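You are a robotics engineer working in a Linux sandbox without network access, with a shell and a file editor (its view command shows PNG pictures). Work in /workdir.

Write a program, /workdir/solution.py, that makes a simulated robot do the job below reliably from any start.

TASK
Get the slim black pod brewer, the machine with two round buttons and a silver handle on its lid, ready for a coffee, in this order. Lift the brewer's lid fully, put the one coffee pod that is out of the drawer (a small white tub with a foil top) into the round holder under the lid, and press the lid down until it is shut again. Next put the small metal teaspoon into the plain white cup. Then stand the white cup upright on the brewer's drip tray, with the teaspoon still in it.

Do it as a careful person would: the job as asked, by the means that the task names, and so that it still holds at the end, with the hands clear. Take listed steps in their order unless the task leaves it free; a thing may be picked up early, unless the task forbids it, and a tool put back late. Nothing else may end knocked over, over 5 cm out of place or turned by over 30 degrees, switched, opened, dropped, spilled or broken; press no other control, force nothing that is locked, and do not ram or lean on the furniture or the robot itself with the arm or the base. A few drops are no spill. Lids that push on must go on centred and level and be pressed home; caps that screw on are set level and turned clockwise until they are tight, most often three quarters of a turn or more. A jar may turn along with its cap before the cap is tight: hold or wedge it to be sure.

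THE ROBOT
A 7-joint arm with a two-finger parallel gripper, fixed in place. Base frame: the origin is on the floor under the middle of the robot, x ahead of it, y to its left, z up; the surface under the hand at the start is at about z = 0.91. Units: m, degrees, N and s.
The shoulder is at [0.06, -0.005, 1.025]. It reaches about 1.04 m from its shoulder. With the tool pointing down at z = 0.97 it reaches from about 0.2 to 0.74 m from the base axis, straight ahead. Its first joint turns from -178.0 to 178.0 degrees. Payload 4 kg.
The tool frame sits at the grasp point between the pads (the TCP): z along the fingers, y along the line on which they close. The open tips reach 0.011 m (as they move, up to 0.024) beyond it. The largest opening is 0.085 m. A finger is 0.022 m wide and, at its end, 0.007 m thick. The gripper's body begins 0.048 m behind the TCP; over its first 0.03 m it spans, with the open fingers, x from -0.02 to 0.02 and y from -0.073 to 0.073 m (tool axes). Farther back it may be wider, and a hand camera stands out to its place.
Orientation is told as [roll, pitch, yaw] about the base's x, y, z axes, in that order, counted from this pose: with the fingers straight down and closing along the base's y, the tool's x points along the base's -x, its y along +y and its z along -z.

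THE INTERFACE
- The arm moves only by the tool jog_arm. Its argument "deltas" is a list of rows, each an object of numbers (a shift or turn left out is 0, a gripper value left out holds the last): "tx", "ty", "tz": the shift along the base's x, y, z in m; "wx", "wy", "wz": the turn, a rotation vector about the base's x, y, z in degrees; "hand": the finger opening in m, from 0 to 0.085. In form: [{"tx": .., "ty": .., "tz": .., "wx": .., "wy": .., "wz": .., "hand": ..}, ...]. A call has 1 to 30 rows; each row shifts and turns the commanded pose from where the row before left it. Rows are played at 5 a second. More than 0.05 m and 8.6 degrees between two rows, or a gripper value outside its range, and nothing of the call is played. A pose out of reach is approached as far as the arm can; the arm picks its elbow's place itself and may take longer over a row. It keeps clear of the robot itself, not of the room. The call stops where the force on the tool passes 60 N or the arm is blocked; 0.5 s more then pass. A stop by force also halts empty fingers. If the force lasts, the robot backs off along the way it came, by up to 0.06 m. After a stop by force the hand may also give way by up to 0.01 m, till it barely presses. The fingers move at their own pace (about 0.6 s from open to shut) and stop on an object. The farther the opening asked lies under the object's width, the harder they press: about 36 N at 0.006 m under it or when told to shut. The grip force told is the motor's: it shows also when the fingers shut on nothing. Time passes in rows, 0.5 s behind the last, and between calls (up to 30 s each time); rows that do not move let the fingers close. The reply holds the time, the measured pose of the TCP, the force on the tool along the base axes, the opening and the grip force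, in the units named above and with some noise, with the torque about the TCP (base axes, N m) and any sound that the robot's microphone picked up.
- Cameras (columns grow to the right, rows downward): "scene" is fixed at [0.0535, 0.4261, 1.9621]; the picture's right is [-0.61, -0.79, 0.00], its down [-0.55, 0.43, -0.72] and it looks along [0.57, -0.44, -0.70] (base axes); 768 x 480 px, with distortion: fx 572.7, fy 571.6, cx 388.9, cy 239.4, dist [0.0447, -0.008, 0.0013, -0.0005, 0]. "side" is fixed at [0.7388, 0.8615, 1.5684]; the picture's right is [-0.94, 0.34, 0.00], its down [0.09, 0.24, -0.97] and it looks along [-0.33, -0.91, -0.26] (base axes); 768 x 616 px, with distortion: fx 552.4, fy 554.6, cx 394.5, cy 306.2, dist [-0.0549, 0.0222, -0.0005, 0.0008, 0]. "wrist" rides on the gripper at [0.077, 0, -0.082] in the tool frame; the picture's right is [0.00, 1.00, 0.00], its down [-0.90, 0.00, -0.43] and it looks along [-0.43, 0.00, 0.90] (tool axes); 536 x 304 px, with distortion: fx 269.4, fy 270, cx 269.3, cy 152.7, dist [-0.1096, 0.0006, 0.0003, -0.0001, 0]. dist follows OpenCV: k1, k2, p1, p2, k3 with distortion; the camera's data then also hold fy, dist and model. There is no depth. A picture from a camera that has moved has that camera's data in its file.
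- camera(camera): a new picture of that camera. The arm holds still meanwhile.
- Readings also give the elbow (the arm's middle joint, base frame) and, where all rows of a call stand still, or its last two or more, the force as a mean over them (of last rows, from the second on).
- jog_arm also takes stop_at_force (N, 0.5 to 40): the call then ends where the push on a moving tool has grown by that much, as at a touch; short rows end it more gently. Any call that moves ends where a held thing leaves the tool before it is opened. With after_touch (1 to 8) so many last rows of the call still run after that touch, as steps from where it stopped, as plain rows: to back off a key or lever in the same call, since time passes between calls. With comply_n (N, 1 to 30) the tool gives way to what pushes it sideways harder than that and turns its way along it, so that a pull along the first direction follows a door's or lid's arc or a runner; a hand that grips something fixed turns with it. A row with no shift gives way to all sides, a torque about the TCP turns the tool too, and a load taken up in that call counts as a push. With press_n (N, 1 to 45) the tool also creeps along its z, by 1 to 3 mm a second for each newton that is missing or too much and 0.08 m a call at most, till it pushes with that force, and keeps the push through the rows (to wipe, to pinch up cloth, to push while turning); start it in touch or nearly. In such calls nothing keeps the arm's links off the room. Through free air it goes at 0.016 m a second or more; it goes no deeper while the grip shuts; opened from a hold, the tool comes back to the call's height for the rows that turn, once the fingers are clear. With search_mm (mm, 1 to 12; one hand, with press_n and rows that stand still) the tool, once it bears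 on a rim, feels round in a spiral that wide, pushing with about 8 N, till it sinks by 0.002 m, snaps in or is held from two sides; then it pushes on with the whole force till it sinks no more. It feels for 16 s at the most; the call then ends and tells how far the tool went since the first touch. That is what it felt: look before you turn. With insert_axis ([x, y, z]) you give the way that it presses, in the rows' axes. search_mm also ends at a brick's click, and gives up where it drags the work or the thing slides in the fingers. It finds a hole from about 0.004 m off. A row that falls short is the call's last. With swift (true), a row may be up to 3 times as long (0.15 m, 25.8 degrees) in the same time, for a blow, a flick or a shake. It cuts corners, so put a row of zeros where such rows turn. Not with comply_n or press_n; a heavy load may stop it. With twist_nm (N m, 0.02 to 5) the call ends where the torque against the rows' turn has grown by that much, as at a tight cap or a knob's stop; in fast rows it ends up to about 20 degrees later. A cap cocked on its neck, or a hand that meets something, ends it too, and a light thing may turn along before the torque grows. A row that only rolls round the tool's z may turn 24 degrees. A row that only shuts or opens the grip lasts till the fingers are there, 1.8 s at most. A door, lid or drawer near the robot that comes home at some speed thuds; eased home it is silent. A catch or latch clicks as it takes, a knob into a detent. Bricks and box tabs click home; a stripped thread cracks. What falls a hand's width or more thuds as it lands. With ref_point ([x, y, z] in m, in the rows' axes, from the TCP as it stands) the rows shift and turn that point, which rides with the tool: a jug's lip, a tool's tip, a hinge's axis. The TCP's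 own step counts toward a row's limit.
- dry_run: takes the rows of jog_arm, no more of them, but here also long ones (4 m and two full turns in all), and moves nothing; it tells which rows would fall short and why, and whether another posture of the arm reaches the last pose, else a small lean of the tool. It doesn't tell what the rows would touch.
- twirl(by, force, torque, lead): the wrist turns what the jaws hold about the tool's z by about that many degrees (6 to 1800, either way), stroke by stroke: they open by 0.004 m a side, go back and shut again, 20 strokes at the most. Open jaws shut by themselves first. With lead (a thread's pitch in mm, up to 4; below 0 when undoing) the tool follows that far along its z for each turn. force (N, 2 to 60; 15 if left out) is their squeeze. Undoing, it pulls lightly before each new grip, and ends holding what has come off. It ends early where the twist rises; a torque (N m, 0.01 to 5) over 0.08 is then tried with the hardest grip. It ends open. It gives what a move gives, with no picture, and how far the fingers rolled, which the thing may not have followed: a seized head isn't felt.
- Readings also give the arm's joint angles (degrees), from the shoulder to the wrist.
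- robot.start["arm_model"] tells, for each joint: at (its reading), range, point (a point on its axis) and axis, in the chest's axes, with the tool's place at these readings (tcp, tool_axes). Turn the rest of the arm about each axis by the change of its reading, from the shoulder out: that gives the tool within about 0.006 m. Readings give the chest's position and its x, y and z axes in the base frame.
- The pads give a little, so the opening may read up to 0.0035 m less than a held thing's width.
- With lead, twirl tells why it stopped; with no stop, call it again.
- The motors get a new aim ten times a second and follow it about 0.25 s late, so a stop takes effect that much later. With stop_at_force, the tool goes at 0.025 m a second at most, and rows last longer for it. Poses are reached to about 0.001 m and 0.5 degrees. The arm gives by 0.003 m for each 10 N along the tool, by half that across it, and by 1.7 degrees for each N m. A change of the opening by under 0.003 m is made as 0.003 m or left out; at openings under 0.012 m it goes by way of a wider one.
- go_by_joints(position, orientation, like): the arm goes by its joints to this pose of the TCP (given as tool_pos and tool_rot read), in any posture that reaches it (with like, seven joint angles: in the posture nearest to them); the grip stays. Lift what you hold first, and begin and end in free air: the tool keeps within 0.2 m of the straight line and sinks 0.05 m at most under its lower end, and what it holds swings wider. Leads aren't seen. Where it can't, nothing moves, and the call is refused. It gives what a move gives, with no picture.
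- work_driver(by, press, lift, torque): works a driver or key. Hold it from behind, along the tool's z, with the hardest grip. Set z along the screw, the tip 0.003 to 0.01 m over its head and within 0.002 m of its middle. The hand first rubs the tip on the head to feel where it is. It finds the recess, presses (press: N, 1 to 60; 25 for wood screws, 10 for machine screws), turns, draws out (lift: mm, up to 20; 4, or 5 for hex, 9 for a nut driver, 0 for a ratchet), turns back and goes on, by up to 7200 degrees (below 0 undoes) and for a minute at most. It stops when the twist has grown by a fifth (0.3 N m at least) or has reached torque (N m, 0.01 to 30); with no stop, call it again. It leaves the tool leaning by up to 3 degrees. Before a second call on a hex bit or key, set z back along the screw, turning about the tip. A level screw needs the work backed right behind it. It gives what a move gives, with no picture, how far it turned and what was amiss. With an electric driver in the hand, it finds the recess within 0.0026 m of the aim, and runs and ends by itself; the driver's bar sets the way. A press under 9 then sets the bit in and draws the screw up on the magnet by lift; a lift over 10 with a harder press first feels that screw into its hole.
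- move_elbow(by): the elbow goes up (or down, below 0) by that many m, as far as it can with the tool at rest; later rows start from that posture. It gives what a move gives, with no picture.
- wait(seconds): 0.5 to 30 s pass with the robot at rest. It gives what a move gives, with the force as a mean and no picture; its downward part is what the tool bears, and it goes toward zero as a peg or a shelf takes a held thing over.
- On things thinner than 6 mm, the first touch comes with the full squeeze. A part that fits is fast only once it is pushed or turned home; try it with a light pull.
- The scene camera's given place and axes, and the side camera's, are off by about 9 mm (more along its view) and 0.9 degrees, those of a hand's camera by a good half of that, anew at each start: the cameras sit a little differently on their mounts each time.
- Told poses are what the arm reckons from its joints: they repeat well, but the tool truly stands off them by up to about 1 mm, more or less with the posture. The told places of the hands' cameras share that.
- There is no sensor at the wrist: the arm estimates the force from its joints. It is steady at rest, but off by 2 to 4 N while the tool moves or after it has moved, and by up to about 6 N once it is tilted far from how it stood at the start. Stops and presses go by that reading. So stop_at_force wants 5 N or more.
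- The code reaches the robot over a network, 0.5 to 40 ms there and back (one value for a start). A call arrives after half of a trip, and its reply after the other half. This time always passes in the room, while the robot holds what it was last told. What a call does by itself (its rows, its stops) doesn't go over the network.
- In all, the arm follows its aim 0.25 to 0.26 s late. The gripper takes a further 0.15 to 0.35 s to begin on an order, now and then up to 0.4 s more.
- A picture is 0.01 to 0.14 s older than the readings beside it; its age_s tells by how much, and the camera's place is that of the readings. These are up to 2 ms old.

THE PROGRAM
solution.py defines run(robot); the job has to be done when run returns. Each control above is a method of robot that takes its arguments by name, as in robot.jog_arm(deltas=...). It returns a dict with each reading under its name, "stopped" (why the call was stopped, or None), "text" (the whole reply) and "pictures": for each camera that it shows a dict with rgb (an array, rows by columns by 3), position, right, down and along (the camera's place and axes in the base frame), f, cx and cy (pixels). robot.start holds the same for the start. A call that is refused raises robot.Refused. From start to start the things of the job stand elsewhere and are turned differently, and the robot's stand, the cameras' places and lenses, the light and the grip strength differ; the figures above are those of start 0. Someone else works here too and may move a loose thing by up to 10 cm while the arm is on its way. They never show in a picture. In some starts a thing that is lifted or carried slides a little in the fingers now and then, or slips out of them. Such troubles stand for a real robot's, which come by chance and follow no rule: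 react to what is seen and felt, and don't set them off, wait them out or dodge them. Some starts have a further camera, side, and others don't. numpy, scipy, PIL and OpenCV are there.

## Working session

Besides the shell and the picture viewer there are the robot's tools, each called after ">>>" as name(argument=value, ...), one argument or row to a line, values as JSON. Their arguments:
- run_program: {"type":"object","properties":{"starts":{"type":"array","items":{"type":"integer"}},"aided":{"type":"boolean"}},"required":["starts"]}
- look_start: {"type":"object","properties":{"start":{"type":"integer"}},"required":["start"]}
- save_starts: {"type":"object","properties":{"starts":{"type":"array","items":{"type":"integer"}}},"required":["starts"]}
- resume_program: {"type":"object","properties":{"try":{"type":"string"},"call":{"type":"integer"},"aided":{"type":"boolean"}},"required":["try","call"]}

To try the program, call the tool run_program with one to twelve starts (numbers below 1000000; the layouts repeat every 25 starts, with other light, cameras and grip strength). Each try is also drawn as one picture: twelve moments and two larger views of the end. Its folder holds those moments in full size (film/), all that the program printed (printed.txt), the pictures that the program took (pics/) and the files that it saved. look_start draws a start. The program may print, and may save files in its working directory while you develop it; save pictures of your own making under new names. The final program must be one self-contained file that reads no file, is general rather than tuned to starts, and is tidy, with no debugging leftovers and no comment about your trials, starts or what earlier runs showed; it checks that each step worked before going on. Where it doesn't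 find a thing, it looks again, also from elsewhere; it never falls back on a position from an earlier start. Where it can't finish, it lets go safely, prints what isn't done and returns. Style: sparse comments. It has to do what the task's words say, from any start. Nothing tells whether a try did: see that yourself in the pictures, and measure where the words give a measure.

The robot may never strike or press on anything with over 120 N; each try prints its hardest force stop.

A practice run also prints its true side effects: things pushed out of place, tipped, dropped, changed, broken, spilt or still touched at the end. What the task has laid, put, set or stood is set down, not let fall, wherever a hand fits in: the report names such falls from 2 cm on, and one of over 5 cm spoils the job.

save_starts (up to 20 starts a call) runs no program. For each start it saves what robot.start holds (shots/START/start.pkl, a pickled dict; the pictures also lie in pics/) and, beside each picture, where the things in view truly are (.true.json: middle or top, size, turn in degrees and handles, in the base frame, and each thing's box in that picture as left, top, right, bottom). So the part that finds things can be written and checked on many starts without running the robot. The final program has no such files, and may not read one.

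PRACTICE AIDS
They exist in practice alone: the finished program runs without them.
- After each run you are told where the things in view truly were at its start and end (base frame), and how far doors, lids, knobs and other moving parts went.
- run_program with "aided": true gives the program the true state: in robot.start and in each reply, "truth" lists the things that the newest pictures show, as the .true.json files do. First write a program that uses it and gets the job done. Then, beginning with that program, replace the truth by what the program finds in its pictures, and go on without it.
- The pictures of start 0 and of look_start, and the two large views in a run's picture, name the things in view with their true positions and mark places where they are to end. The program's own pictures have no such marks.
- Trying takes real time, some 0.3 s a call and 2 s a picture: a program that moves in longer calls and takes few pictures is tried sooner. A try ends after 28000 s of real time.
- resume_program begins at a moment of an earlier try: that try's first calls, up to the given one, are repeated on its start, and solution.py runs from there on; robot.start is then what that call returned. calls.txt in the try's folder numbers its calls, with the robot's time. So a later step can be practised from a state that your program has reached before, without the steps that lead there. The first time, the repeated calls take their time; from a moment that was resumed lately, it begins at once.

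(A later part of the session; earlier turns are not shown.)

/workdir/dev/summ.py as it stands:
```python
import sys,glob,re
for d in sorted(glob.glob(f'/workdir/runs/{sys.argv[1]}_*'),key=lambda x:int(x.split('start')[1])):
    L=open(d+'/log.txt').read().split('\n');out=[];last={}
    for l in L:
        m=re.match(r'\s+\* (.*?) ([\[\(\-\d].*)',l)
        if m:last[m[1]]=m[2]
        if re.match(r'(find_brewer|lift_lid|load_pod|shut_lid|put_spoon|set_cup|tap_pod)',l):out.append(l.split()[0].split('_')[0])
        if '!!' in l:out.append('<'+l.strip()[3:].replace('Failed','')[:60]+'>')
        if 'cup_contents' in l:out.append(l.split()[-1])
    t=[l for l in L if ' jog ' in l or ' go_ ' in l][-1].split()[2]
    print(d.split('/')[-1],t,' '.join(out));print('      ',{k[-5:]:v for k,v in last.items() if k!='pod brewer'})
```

>>> run_program(
  starts=[12,7,8,10,11,13,14,21],
  aided=true,
)

```text
start 12: the program ran to its end; ended at 167 s after 105 calls; force stops 0; side effects: none; picture: runs/016_start12/film.png
truly, at the start (base frame, m): brewer lid middle [0.642, 0.171, 1.272], turned to 0.0 degrees (shut 0.0, open 80.0); dark roast pod middle [0.615, 0.198, 1.043], turned 135.0 degrees; teaspoon middle [0.573, 0.049, 1.007], turned 135.0 degrees; coffee cup middle [0.481, 0.141, 1.053], turned 135.0 degrees; brewer's drip tray top [0.631, 0.182, 1.022], turned 135.0 degrees; dishwasher tablet middle [0.468, -0.154, 0.922], turned 135.0 degrees; dishwasher tablet middle [0.511, -0.197, 0.922], turned 135.0 degrees; dishwasher tablet middle [0.437, -0.185, 0.922], turned 135.0 degrees; tablet tray middle [0.474, -0.191, 0.922], turned 135.0 degrees; dishwasher tablet middle [0.479, -0.228, 0.922], turned 135.0 degrees; pod stand middle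 [0.606, 0.118, 0.962], turned -135.0 degrees; pod brewer middle [0.679, 0.134, 1.131], turned -135.0 degrees; blue tumbler middle [0.339, -0.339, 0.992], turned 135.0 degrees; brewer tank middle [0.734, 0.079, 1.25], turned -135.0 degrees; pod drawer middle [0.564, 0.161, 0.939], slid to 0.0 (shut 0.0, open 0.25); large cup button middle [0.614, 0.168, 1.286], slid to -0.0 (shut 0.0, open 0.002)
truly, at the end (base frame, m): brewer lid middle [0.643, 0.172, 1.272], turned to -0.0 degrees (shut 0.0, open 80.0); dark roast pod middle [0.634, 0.18, 1.229], turned 139.0 degrees; brewer top [0.634, 0.181, 1.207], turned -135.0 degrees; teaspoon middle [0.634, 0.2, 1.088], turned 169.0 degrees; coffee cup middle [0.634, 0.181, 1.069], turned 135.0 degrees; brewer's drip tray top [0.632, 0.183, 1.022], turned 135.0 degrees; large cup button middle [0.615, 0.169, 1.286], slid to -0.0 (shut 0.0, open 0.002); small cup button middle [0.646, 0.2, 1.286], slid to -0.0 (shut 0.0, open 0.002); pod drawer middle [0.564, 0.161, 0.939], slid to 0.0 (shut 0.0, open 0.25); white cloth middle [0.502, 0.423, 0.921], its own corners [[0.477, 0.528, 0.921], [0.477, 0.527, 0.923], [0.586, 0.363, 0.923], [0.589, 0.364, 0.921]], 58% lying open; pod stand middle [0.606, 0.118, 0.962], turned -135.0 degrees; pod brewer middle [0.68, 0.135, 1.131], turned -135.0 degrees; ice button middle [0.773, 0.337, 1.18], slid to -0.0 (shut 0.0, open 0.002); sealed water jug middle [0.684, 0.49, 1.047], turned -135.0 degrees; brewer tank middle [0.734, 0.079, 1.25], turned -135.0 degrees; ice maker lid middle [0.846, 0.264, 1.241], turned to -0.0 degrees (shut 0.0, open 85.0)
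truly, parts that move: brewer lid turns from 0 (shut) to 80 (open) degrees: 0 at the start, 0 to 80 on the way, -0 at the end; pod drawer slides from 0 (shut) to 250 (open) mm: 0 at the start, 0 to 0 on the way, 0 at the end; large cup button slides from 0 (shut) to 2 (open) mm: -0 at the start, -0 to -0 on the way, -0 at the end; small cup button slides from 0 (shut) to 2 (open) mm: -0 at the start, -0 to -0 on the way, -0 at the end; ice button slides from 0 (shut) to 2 (open) mm: -0 at the start, -0 to -0 on the way, -0 at the end; ice maker lid turns from 0 (shut) to 85 (open) degrees: -0 at the start, -0 to -0 on the way, -0 at the end
The brewer is ready.

start 7: the program ran to its end; ended at 202 s after 123 calls; force stops 0; side effects: none; picture: runs/016_start7/film.png
truly, at the start (base frame, m): brewer lid middle [0.571, 0.1, 1.272], turned to 0.0 degrees (shut 0.0, open 80.0); dark roast pod middle [0.544, 0.127, 1.043], turned 135.0 degrees; teaspoon middle [0.502, -0.021, 1.007], turned 135.0 degrees; coffee cup middle [0.41, 0.071, 1.053], turned 135.0 degrees; brewer's drip tray top [0.56, 0.112, 1.022], turned 135.0 degrees; pod brewer middle [0.608, 0.064, 1.131], turned -135.0 degrees; dishwasher tablet middle [0.397, -0.225, 0.922], turned 135.0 degrees; pod stand middle [0.536, 0.048, 0.962], turned -135.0 degrees; dishwasher tablet middle [0.44, -0.267, 0.922], turned 135.0 degrees; tablet tray middle [0.403, -0.262, 0.922], turned 135.0 degrees; brewer tank middle [0.663, 0.008, 1.25], turned -135.0 degrees; dishwasher tablet middle [0.366, -0.256, 0.922], turned 135.0 degrees; dishwasher tablet middle [0.409, -0.298, 0.922], turned 135.0 degrees; large cup button middle [0.543, 0.098, 1.286], slid to -0.0 (shut 0.0, open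 0.002); pod drawer middle [0.493, 0.09, 0.939], slid to 0.0 (shut 0.0, open 0.25); coffee pod box middle [0.727, -0.122, 1.332], turned -135.0 degrees
truly, at the end (base frame, m): brewer lid middle [0.571, 0.1, 1.272], turned to -0.0 degrees (shut 0.0, open 80.0); dark roast pod middle [0.561, 0.109, 1.229], turned 150.0 degrees; brewer top [0.562, 0.109, 1.207], turned -135.0 degrees; teaspoon middle [0.564, 0.128, 1.088], turned 179.0 degrees; coffee cup middle [0.562, 0.108, 1.069], turned 150.0 degrees; brewer's drip tray top [0.56, 0.111, 1.022], turned 135.0 degrees; large cup button middle [0.543, 0.097, 1.286], slid to -0.0 (shut 0.0, open 0.002); small cup button middle [0.574, 0.128, 1.286], slid to -0.0 (shut 0.0, open 0.002); pod drawer middle [0.493, 0.09, 0.939], slid to 0.0 (shut 0.0, open 0.25); white cloth middle [0.431, 0.353, 0.921], its own corners [[0.406, 0.457, 0.921], [0.406, 0.456, 0.923], [0.516, 0.292, 0.923], [0.518, 0.293, 0.921]], 58% lying open; pod stand middle [0.536, 0.048, 0.962], turned -135.0 degrees; pod brewer middle [0.608, 0.063, 1.131], turned -135.0 degrees; ice button middle [0.702, 0.267, 1.18], slid to -0.0 (shut 0.0, open 0.002); sealed water jug middle [0.613, 0.419, 1.047], turned -135.0 degrees; brewer tank middle [0.663, 0.008, 1.25], turned -135.0 degrees; ice maker middle [0.778, 0.191, 1.072], turned -135.0 degrees
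truly, parts that move: brewer lid turns from 0 (shut) to 80 (open) degrees: 0 at the start, 0 to 80 on the way, -0 at the end; large cup button slides from 0 (shut) to 2 (open) mm: -0 at the start, -0 to -0 on the way, -0 at the end; pod drawer slides from 0 (shut) to 250 (open) mm: 0 at the start, 0 to 0 on the way, 0 at the end; small cup button slides from 0 (shut) to 2 (open) mm: -0 at the start, -0 to -0 on the way, -0 at the end; ice button slides from 0 (shut) to 2 (open) mm: -0 at the start, -0 to -0 on the way, -0 at the end; ice maker lid turns from 0 (shut) to 85 (open) degrees: -0 at the start, -0 to -0 on the way, -0 at the end
The brewer is ready.

start 8: the program ran to its end; ended at 201 s after 122 calls; force stops 0; side effects: none; picture: runs/016_start8/film.png
truly, at the start (base frame, m): brewer lid middle [0.483, 0.425, 1.272], turned to 0.0 degrees (shut 0.0, open 80.0); dark roast pod middle [0.445, 0.425, 1.043], turned -180.0 degrees; teaspoon middle [0.52, 0.29, 1.007], turned -180.0 degrees; coffee cup middle [0.39, 0.29, 1.053], turned 180.0 degrees; brewer's drip tray top [0.467, 0.425, 1.022], turned 180.0 degrees; dishwasher tablet middle [0.59, 0.072, 0.922], turned -180.0 degrees; dishwasher tablet middle [0.59, 0.028, 0.922], turned -180.0 degrees; tablet tray middle [0.62, 0.05, 0.922], turned -180.0 degrees; dishwasher tablet middle [0.65, 0.072, 0.922], turned -180.0 degrees; dishwasher tablet middle [0.65, 0.028, 0.922], turned -180.0 degrees; blue tumbler middle [0.629, -0.15, 0.992], turned 180.0 degrees; pod stand middle [0.495, 0.363, 0.962], turned -90.0 degrees; pod drawer middle [0.435, 0.362, 0.939], slid to 0.0 (shut 0.0, open 0.25); pod brewer middle [0.535, 0.425, 1.131], turned -90.0 degrees; large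 cup button middle [0.465, 0.403, 1.286], slid to -0.0 (shut 0.0, open 0.002); brewer tank middle [0.613, 0.425, 1.25], turned -90.0 degrees
truly, at the end (base frame, m): brewer lid middle [0.483, 0.425, 1.272], turned to -0.0 degrees (shut 0.0, open 80.0); dark roast pod middle [0.469, 0.425, 1.229], turned -174.0 degrees; teaspoon middle [0.468, 0.443, 1.087], turned -166.0 degrees; coffee cup middle [0.471, 0.425, 1.069], turned -166.0 degrees; brewer's drip tray top [0.467, 0.425, 1.022], turned 180.0 degrees; small cup button middle [0.465, 0.447, 1.286], slid to -0.0 (shut 0.0, open 0.002); large cup button middle [0.465, 0.403, 1.286], slid to -0.0 (shut 0.0, open 0.002); pod brewer middle [0.535, 0.425, 1.131], turned -90.0 degrees; ice button middle [0.458, 0.635, 1.18], slid to -0.0 (shut 0.0, open 0.002); pod drawer middle [0.435, 0.362, 0.939], slid to 0.0 (shut 0.0, open 0.25); pod stand middle [0.495, 0.363, 0.962], turned -90.0 degrees; brewer tank middle [0.613, 0.425, 1.25], turned -90.0 degrees; sealed water jug middle [0.287, 0.68, 1.047], turned -90.0 degrees; ice maker lid middle [0.562, 0.635, 1.241], turned to -0.0 degrees (shut 0.0, open 85.0); ice maker middle [0.565, 0.635, 1.072], turned -90.0 degrees; ice maker reservoir middle [0.61, 0.68, 1.154], turned -90.0 degrees
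truly, parts that move: brewer lid turns from 0 (shut) to 80 (open) degrees: 0 at the start, 0 to 80 on the way, -0 at the end; pod drawer slides from 0 (shut) to 250 (open) mm: 0 at the start, 0 to 0 on the way, 0 at the end; large cup button slides from 0 (shut) to 2 (open) mm: -0 at the start, -0 to -0 on the way, -0 at the end; small cup button slides from 0 (shut) to 2 (open) mm: -0 at the start, -0 to -0 on the way, -0 at the end; ice button slides from 0 (shut) to 2 (open) mm: -0 at the start, -0 to -0 on the way, -0 at the end; ice maker lid turns from 0 (shut) to 85 (open) degrees: -0 at the start, -0 to -0 on the way, -0 at the end
The brewer is ready.

start 10: the program ran to its end; ended at 199 s after 122 calls; force stops 0; side effects: none; picture: runs/016_start10/film.png
truly, at the start (base frame, m): brewer lid middle [0.571, 0.1, 1.272], turned to 0.0 degrees (shut 0.0, open 80.0); dark roast pod middle [0.544, 0.127, 1.043], turned 135.0 degrees; teaspoon middle [0.502, -0.021, 1.007], turned 135.0 degrees; coffee cup middle [0.41, 0.071, 1.053], turned 135.0 degrees; brewer's drip tray top [0.56, 0.112, 1.022], turned 135.0 degrees; pod brewer middle [0.608, 0.064, 1.131], turned -135.0 degrees; dishwasher tablet middle [0.397, -0.225, 0.922], turned 135.0 degrees; pod stand middle [0.536, 0.048, 0.962], turned -135.0 degrees; dishwasher tablet middle [0.44, -0.267, 0.922], turned 135.0 degrees; tablet tray middle [0.403, -0.262, 0.922], turned 135.0 degrees; brewer tank middle [0.663, 0.008, 1.25], turned -135.0 degrees; dishwasher tablet middle [0.366, -0.256, 0.922], turned 135.0 degrees; dishwasher tablet middle [0.409, -0.298, 0.922], turned 135.0 degrees; large cup button middle [0.543, 0.098, 1.286], slid to -0.0 (shut 0.0,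 open 0.002); pod drawer middle [0.493, 0.09, 0.939], slid to 0.0 (shut 0.0, open 0.25); coffee pod box middle [0.727, -0.122, 1.332], turned -135.0 degrees
truly, at the end (base frame, m): brewer lid middle [0.571, 0.1, 1.272], turned to -0.0 degrees (shut 0.0, open 80.0); dark roast pod middle [0.562, 0.109, 1.229], turned 144.0 degrees; brewer top [0.562, 0.11, 1.207], turned -135.0 degrees; teaspoon middle [0.56, 0.126, 1.087], turned -173.0 degrees; coffee cup middle [0.562, 0.109, 1.069], turned 150.0 degrees; brewer's drip tray top [0.56, 0.112, 1.022], turned 135.0 degrees; large cup button middle [0.543, 0.098, 1.286], slid to -0.0 (shut 0.0, open 0.002); small cup button middle [0.574, 0.129, 1.286], slid to -0.0 (shut 0.0, open 0.002); pod drawer middle [0.493, 0.09, 0.939], slid to 0.0 (shut 0.0, open 0.25); white cloth middle [0.431, 0.353, 0.921], its own corners [[0.406, 0.457, 0.921], [0.406, 0.456, 0.923], [0.516, 0.292, 0.923], [0.518, 0.293, 0.921]], 58% lying open; pod stand middle [0.536, 0.048, 0.962], turned -135.0 degrees; pod brewer middle [0.608, 0.064, 1.131], turned -135.0 degrees; ice button middle [0.702, 0.267, 1.18], slid to -0.0 (shut 0.0, open 0.002); sealed water jug middle [0.613, 0.419, 1.047], turned -135.0 degrees; brewer tank middle [0.663, 0.009, 1.25], turned -135.0 degrees; ice maker middle [0.778, 0.191, 1.072], turned -135.0 degrees
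truly, parts that move: brewer lid turns from 0 (shut) to 80 (open) degrees: 0 at the start, 0 to 80 on the way, -0 at the end; large cup button slides from 0 (shut) to 2 (open) mm: -0 at the start, -0 to -0 on the way, -0 at the end; pod drawer slides from 0 (shut) to 250 (open) mm: 0 at the start, 0 to 0 on the way, 0 at the end; small cup button slides from 0 (shut) to 2 (open) mm: -0 at the start, -0 to -0 on the way, -0 at the end; ice button slides from 0 (shut) to 2 (open) mm: -0 at the start, -0 to -0 on the way, -0 at the end; ice maker lid turns from 0 (shut) to 85 (open) degrees: -0 at the start, -0 to -0 on the way, -0 at the end
The brewer is ready.

start 11: the program ran to its end; ended at 197 s after 118 calls; force stops 0; side effects: none; picture: runs/016_start11/film.png
truly, at the start (base frame, m): brewer lid middle [0.483, 0.425, 1.272], turned to 0.0 degrees (shut 0.0, open 80.0); dark roast pod middle [0.445, 0.425, 1.043], turned -180.0 degrees; teaspoon middle [0.52, 0.29, 1.007], turned -180.0 degrees; coffee cup middle [0.39, 0.29, 1.053], turned 180.0 degrees; brewer's drip tray top [0.467, 0.425, 1.022], turned 180.0 degrees; dishwasher tablet middle [0.59, 0.072, 0.922], turned -180.0 degrees; dishwasher tablet middle [0.59, 0.028, 0.922], turned -180.0 degrees; tablet tray middle [0.62, 0.05, 0.922], turned -180.0 degrees; dishwasher tablet middle [0.65, 0.072, 0.922], turned -180.0 degrees; dishwasher tablet middle [0.65, 0.028, 0.922], turned -180.0 degrees; decaf pod middle [0.37, 0.292, 0.95], turned -100.0 degrees; blue tumbler middle [0.629, -0.15, 0.992], turned 180.0 degrees; pod stand middle [0.495, 0.363, 0.962], turned -90.0 degrees; pod drawer middle [0.435, 0.362, 0.939], slid to 0.0 (shut 0.0, open 0.25); pod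 brewer middle [0.535, 0.425, 1.131], turned -90.0 degrees; hazelnut pod middle [0.37, 0.362, 0.95], turned -140.0 degrees
truly, at the end (base frame, m): brewer lid middle [0.483, 0.425, 1.272], turned to -0.0 degrees (shut 0.0, open 80.0); dark roast pod middle [0.471, 0.425, 1.229], turned -168.0 degrees; teaspoon middle [0.464, 0.442, 1.087], turned -166.0 degrees; coffee cup middle [0.471, 0.425, 1.069], turned -165.0 degrees; brewer's drip tray top [0.467, 0.425, 1.022], turned -180.0 degrees; small cup button middle [0.465, 0.447, 1.286], slid to -0.0 (shut 0.0, open 0.002); large cup button middle [0.465, 0.403, 1.286], slid to -0.0 (shut 0.0, open 0.002); pod brewer middle [0.535, 0.425, 1.131], turned -90.0 degrees; ice button middle [0.458, 0.635, 1.18], slid to -0.0 (shut 0.0, open 0.002); hazelnut pod middle [0.37, 0.362, 0.95], turned -140.0 degrees; pod drawer middle [0.435, 0.362, 0.939], slid to 0.0 (shut 0.0, open 0.25); pod stand middle [0.495, 0.363, 0.962], turned -90.0 degrees; brewer tank middle [0.613, 0.425, 1.25], turned -90.0 degrees; decaf pod middle [0.37, 0.292, 0.95], turned -100.0 degrees; sealed water jug middle [0.287, 0.68, 1.047], turned -90.0 degrees; ice maker lid middle [0.562, 0.635, 1.241], turned to -0.0 degrees (shut 0.0, open 85.0)
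truly, parts that move: brewer lid turns from 0 (shut) to 80 (open) degrees: 0 at the start, 0 to 80 on the way, -0 at the end; pod drawer slides from 0 (shut) to 250 (open) mm: 0 at the start, 0 to 0 on the way, 0 at the end; large cup button slides from 0 (shut) to 2 (open) mm: -0 at the start, -0 to -0 on the way, -0 at the end; small cup button slides from 0 (shut) to 2 (open) mm: -0 at the start, -0 to -0 on the way, -0 at the end; ice button slides from 0 (shut) to 2 (open) mm: -0 at the start, -0 to -0 on the way, -0 at the end; ice maker lid turns from 0 (shut) to 85 (open) degrees: -0 at the start, -0 to -0 on the way, -0 at the end
The brewer is ready.

start 13: the program ran to its end; ended at 208 s after 123 calls; force stops 0; side effects: none; picture: runs/016_start13/film.png
truly, at the start (base frame, m): brewer lid middle [0.571, 0.1, 1.272], turned to 0.0 degrees (shut 0.0, open 80.0); dark roast pod middle [0.544, 0.127, 1.043], turned 135.0 degrees; teaspoon middle [0.502, -0.021, 1.007], turned 135.0 degrees; coffee cup middle [0.41, 0.071, 1.053], turned 135.0 degrees; brewer's drip tray top [0.56, 0.112, 1.022], turned 135.0 degrees; pod brewer middle [0.608, 0.064, 1.131], turned -135.0 degrees; dishwasher tablet middle [0.397, -0.225, 0.922], turned 135.0 degrees; pod stand middle [0.536, 0.048, 0.962], turned -135.0 degrees; dishwasher tablet middle [0.44, -0.267, 0.922], turned 135.0 degrees; tablet tray middle [0.403, -0.262, 0.922], turned 135.0 degrees; brewer tank middle [0.663, 0.008, 1.25], turned -135.0 degrees; dishwasher tablet middle [0.366, -0.256, 0.922], turned 135.0 degrees; dishwasher tablet middle [0.409, -0.298, 0.922], turned 135.0 degrees; large cup button middle [0.543, 0.098, 1.286], slid to -0.0 (shut 0.0,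 open 0.002); pod drawer middle [0.493, 0.09, 0.939], slid to 0.0 (shut 0.0, open 0.25); coffee pod box middle [0.727, -0.122, 1.332], turned -135.0 degrees
truly, at the end (base frame, m): brewer lid middle [0.571, 0.101, 1.272], turned to -0.0 degrees (shut 0.0, open 80.0); dark roast pod middle [0.561, 0.11, 1.229], turned 148.0 degrees; brewer top [0.562, 0.11, 1.207], turned -135.0 degrees; teaspoon middle [0.555, 0.129, 1.089], turned -168.0 degrees; coffee cup middle [0.563, 0.109, 1.069], turned 146.0 degrees; brewer's drip tray top [0.56, 0.112, 1.022], turned 135.0 degrees; large cup button middle [0.543, 0.098, 1.286], slid to -0.0 (shut 0.0, open 0.002); small cup button middle [0.574, 0.129, 1.286], slid to -0.0 (shut 0.0, open 0.002); pod drawer middle [0.493, 0.09, 0.939], slid to 0.0 (shut 0.0, open 0.25); white cloth middle [0.431, 0.353, 0.921], its own corners [[0.406, 0.457, 0.921], [0.406, 0.456, 0.923], [0.516, 0.292, 0.923], [0.518, 0.293, 0.921]], 58% lying open; pod stand middle [0.536, 0.048, 0.962], turned -135.0 degrees; pod brewer middle [0.608, 0.064, 1.131], turned -135.0 degrees; ice button middle [0.702, 0.267, 1.18], slid to -0.0 (shut 0.0, open 0.002); sealed water jug middle [0.613, 0.419, 1.047], turned -135.0 degrees; brewer tank middle [0.663, 0.009, 1.25], turned -135.0 degrees; ice maker middle [0.778, 0.191, 1.072], turned -135.0 degrees
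truly, parts that move: brewer lid turns from 0 (shut) to 80 (open) degrees: 0 at the start, 0 to 80 on the way, -0 at the end; large cup button slides from 0 (shut) to 2 (open) mm: -0 at the start, -0 to -0 on the way, -0 at the end; pod drawer slides from 0 (shut) to 250 (open) mm: 0 at the start, 0 to 0 on the way, 0 at the end; small cup button slides from 0 (shut) to 2 (open) mm: -0 at the start, -0 to -0 on the way, -0 at the end; ice button slides from 0 (shut) to 2 (open) mm: -0 at the start, -0 to -0 on the way, -0 at the end; ice maker lid turns from 0 (shut) to 85 (open) degrees: -0 at the start, -0 to -0 on the way, -0 at the end
The brewer is ready.

start 14: the program ran to its end; ended at 202 s after 124 calls; force stops 0; side effects: none; picture: runs/016_start14/film.png
truly, at the start (base frame, m): brewer lid middle [0.483, 0.425, 1.272], turned to 0.0 degrees (shut 0.0, open 80.0); dark roast pod middle [0.445, 0.425, 1.043], turned -180.0 degrees; teaspoon middle [0.52, 0.29, 1.007], turned -180.0 degrees; coffee cup middle [0.39, 0.29, 1.053], turned 180.0 degrees; brewer's drip tray top [0.467, 0.425, 1.022], turned 180.0 degrees; dishwasher tablet middle [0.59, 0.072, 0.922], turned -180.0 degrees; dishwasher tablet middle [0.59, 0.028, 0.922], turned -180.0 degrees; tablet tray middle [0.62, 0.05, 0.922], turned -180.0 degrees; dishwasher tablet middle [0.65, 0.072, 0.922], turned -180.0 degrees; dishwasher tablet middle [0.65, 0.028, 0.922], turned -180.0 degrees; decaf pod middle [0.37, 0.292, 0.95], turned -100.0 degrees; blue tumbler middle [0.629, -0.15, 0.992], turned 180.0 degrees; pod stand middle [0.495, 0.363, 0.962], turned -90.0 degrees; pod drawer middle [0.435, 0.362, 0.939], slid to 0.0 (shut 0.0, open 0.25); pod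 brewer middle [0.535, 0.425, 1.131], turned -90.0 degrees; hazelnut pod middle [0.37, 0.362, 0.95], turned -140.0 degrees
truly, at the end (base frame, m): brewer lid middle [0.483, 0.425, 1.272], turned to -0.0 degrees (shut 0.0, open 80.0); dark roast pod middle [0.47, 0.426, 1.229], turned -175.0 degrees; teaspoon middle [0.467, 0.443, 1.087], turned -166.0 degrees; coffee cup middle [0.47, 0.425, 1.069], turned -166.0 degrees; brewer's drip tray top [0.467, 0.425, 1.022], turned 180.0 degrees; small cup button middle [0.465, 0.447, 1.286], slid to -0.0 (shut 0.0, open 0.002); large cup button middle [0.465, 0.403, 1.286], slid to -0.0 (shut 0.0, open 0.002); pod brewer middle [0.535, 0.425, 1.131], turned -90.0 degrees; ice button middle [0.458, 0.635, 1.18], slid to -0.0 (shut 0.0, open 0.002); hazelnut pod middle [0.37, 0.362, 0.95], turned -140.0 degrees; pod stand middle [0.495, 0.362, 0.962], turned -90.0 degrees; pod drawer middle [0.435, 0.362, 0.939], slid to 0.0 (shut 0.0, open 0.25); brewer tank middle [0.613, 0.425, 1.25], turned -90.0 degrees; decaf pod middle [0.37, 0.292, 0.95], turned -100.0 degrees; sealed water jug middle [0.287, 0.68, 1.047], turned -90.0 degrees; ice maker lid middle [0.562, 0.635, 1.241], turned to -0.0 degrees (shut 0.0, open 85.0)
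truly, parts that move: brewer lid turns from 0 (shut) to 80 (open) degrees: 0 at the start, 0 to 80 on the way, -0 at the end; pod drawer slides from 0 (shut) to 250 (open) mm: 0 at the start, 0 to 0 on the way, 0 at the end; large cup button slides from 0 (shut) to 2 (open) mm: -0 at the start, -0 to -0 on the way, -0 at the end; small cup button slides from 0 (shut) to 2 (open) mm: -0 at the start, -0 to -0 on the way, -0 at the end; ice button slides from 0 (shut) to 2 (open) mm: -0 at the start, -0 to -0 on the way, -0 at the end; ice maker lid turns from 0 (shut) to 85 (open) degrees: -0 at the start, -0 to -0 on the way, -0 at the end
The brewer is ready.

start 21: the program ran to its end; ended at 203 s after 131 calls; force stops 0; side effects: none; picture: runs/016_start21/film.png
truly, at the start (base frame, m): brewer lid middle [0.483, 0.425, 1.272], turned to 0.0 degrees (shut 0.0, open 80.0); dark roast pod middle [0.445, 0.425, 1.043], turned -180.0 degrees; teaspoon middle [0.52, 0.29, 1.007], turned -180.0 degrees; coffee cup middle [0.39, 0.29, 1.053], turned 180.0 degrees; brewer's drip tray top [0.467, 0.425, 1.022], turned 180.0 degrees; dishwasher tablet middle [0.59, 0.072, 0.922], turned -180.0 degrees; dishwasher tablet middle [0.59, 0.028, 0.922], turned -180.0 degrees; tablet tray middle [0.62, 0.05, 0.922], turned -180.0 degrees; dishwasher tablet middle [0.65, 0.072, 0.922], turned -180.0 degrees; dishwasher tablet middle [0.65, 0.028, 0.922], turned -180.0 degrees; blue tumbler middle [0.629, -0.15, 0.992], turned 180.0 degrees; pod stand middle [0.495, 0.363, 0.962], turned -90.0 degrees; pod drawer middle [0.435, 0.362, 0.939], slid to 0.0 (shut 0.0, open 0.25); pod brewer middle [0.535, 0.425, 1.131], turned -90.0 degrees;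 large cup button middle [0.465, 0.403, 1.286], slid to -0.0 (shut 0.0, open 0.002); brewer tank middle [0.613, 0.425, 1.25], turned -90.0 degrees
truly, at the end (base frame, m): brewer lid middle [0.483, 0.425, 1.272], turned to -0.0 degrees (shut 0.0, open 80.0); dark roast pod middle [0.47, 0.425, 1.229], turned -174.0 degrees; teaspoon middle [0.467, 0.443, 1.088], turned -165.0 degrees; coffee cup middle [0.471, 0.424, 1.069], turned -165.0 degrees; brewer's drip tray top [0.467, 0.425, 1.022], turned -180.0 degrees; small cup button middle [0.465, 0.447, 1.286], slid to -0.0 (shut 0.0, open 0.002); large cup button middle [0.465, 0.403, 1.286], slid to -0.0 (shut 0.0, open 0.002); pod brewer middle [0.535, 0.425, 1.131], turned -90.0 degrees; ice button middle [0.458, 0.635, 1.18], slid to -0.0 (shut 0.0, open 0.002); pod stand middle [0.495, 0.363, 0.962], turned -90.0 degrees; pod drawer middle [0.435, 0.362, 0.939], slid to 0.0 (shut 0.0, open 0.25); brewer tank middle [0.613, 0.425, 1.25], turned -90.0 degrees; sealed water jug middle [0.287, 0.68, 1.047], turned -90.0 degrees; ice maker lid middle [0.562, 0.635, 1.241], turned to -0.0 degrees (shut 0.0, open 85.0); white cloth middle [0.205, 0.504, 0.921], its own corners [[0.114, 0.56, 0.921], [0.115, 0.559, 0.923], [0.308, 0.522, 0.923], [0.309, 0.523, 0.921]], 58% lying open; ice maker middle [0.565, 0.635, 1.072], turned -90.0 degrees
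truly, parts that move: brewer lid turns from 0 (shut) to 80 (open) degrees: 0 at the start, 0 to 80 on the way, -0 at the end; pod drawer slides from 0 (shut) to 250 (open) mm: 0 at the start, 0 to 0 on the way, 0 at the end; large cup button slides from 0 (shut) to 2 (open) mm: -0 at the start, -0 to -0 on the way, -0 at the end; small cup button slides from 0 (shut) to 2 (open) mm: -0 at the start, -0 to -0 on the way, -0 at the end; ice button slides from 0 (shut) to 2 (open) mm: -0 at the start, -0 to -0 on the way, -0 at the end; ice maker lid turns from 0 (shut) to 85 (open) degrees: -0 at the start, -0 to -0 on the way, -0 at the end
The brewer is ready.
```

```bash
cd /workdir && cat build.sh && wc -l src/*.py && python dev/summ.py 016 | head -150
```

```text
#!/bin/sh
cd /workdir/src; python - "$@" <<'P'
import sys
parts=[open(f).read().strip('\n') for f in ['a_core.py','b_vision.py','c_job.py']+sys.argv[1:]]
open('../solution.py','w').write('\n\n\n'.join(parts)+'\n')
P
python -m pyflakes ../solution.py 2>/dev/null; python -c "import sys;sys.path.insert(0,'/workdir');import solution"
  429 src/a_core.py
  360 src/b_vision.py
  159 src/c_aided.py
  466 src/c_job.py
   62 src/d_log.py
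 1476 total
016_start7 201.8 find <stand_at ('it is out of reach')> lift load shut put 0.052 set 0.0138
       {'t pod': '[0.066 0.001 0.224] 15 0', 'spoon': '[ 0.077 -0.015  0.083] 44 67', 'e cup': '[0.064 0.001 0.064] 15 0', 'r lid': '-0.0'}
016_start8 201.1 find lift load shut put 0.0496 set 0.00143 0.00519
       {'t pod': '[ 0.066 -0.     0.224] 6 0', 'spoon': '[ 0.067 -0.018  0.082] 14 65', 'e cup': '[ 0.064 -0.     0.064] 14 0', 'r lid': '-0.0'}
016_start10 198.6 find lift load shut put 0.0545 set 0.029
       {'t pod': '[0.064 0.001 0.224] 9 0', 'spoon': '[ 0.078 -0.01   0.082] 52 64', 'e cup': '[0.064 0.001 0.064] 15 0', 'r lid': '-0.0'}
016_start11 197.2 find lift load shut put 0.056 set 0 0.00841
       {'t pod': '[ 0.064 -0.     0.224] 12 0', 'spoon': '[ 0.071 -0.017  0.082] 14 66', 'e cup': '[ 0.064 -0.     0.064] 15 0', 'r lid': '-0.0'}
016_start12 167.1 find lift load shut put 0.0668 set 0.00642
       {'t pod': '[0.064 0.001 0.224] 4 0', 'spoon': '[ 0.078 -0.013  0.083] 34 68', 'e cup': '[0.065 0.    0.064] 0 0', 'r lid': '-0.0'}
016_start13 207.8 find lift load shut put 0.0486 set 0.0642
       {'t pod': '[0.066 0.001 0.224] 13 0', 'spoon': '[ 0.083 -0.008  0.084] 57 70', 'e cup': '[0.064 0.    0.064] 11 0', 'r lid': '-0.0'}
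016_start14 201.6 find lift load shut put 0.0521 set 0 0.0147
       {'t pod': '[ 0.065 -0.001  0.224] 5 0', 'spoon': '[ 0.068 -0.018  0.082] 14 65', 'e cup': '[ 0.065 -0.     0.064] 14 0', 'r lid': '-0.0'}
016_start21 202.6 find find lift load shut put 0.0515 set 0 0.00689
       {'t pod': '[ 0.065 -0.     0.224] 6 0', 'spoon': '[ 0.068 -0.018  0.083] 15 66', 'e cup': '[0.064 0.001 0.064] 15 0', 'r lid': '-0.0'}
```

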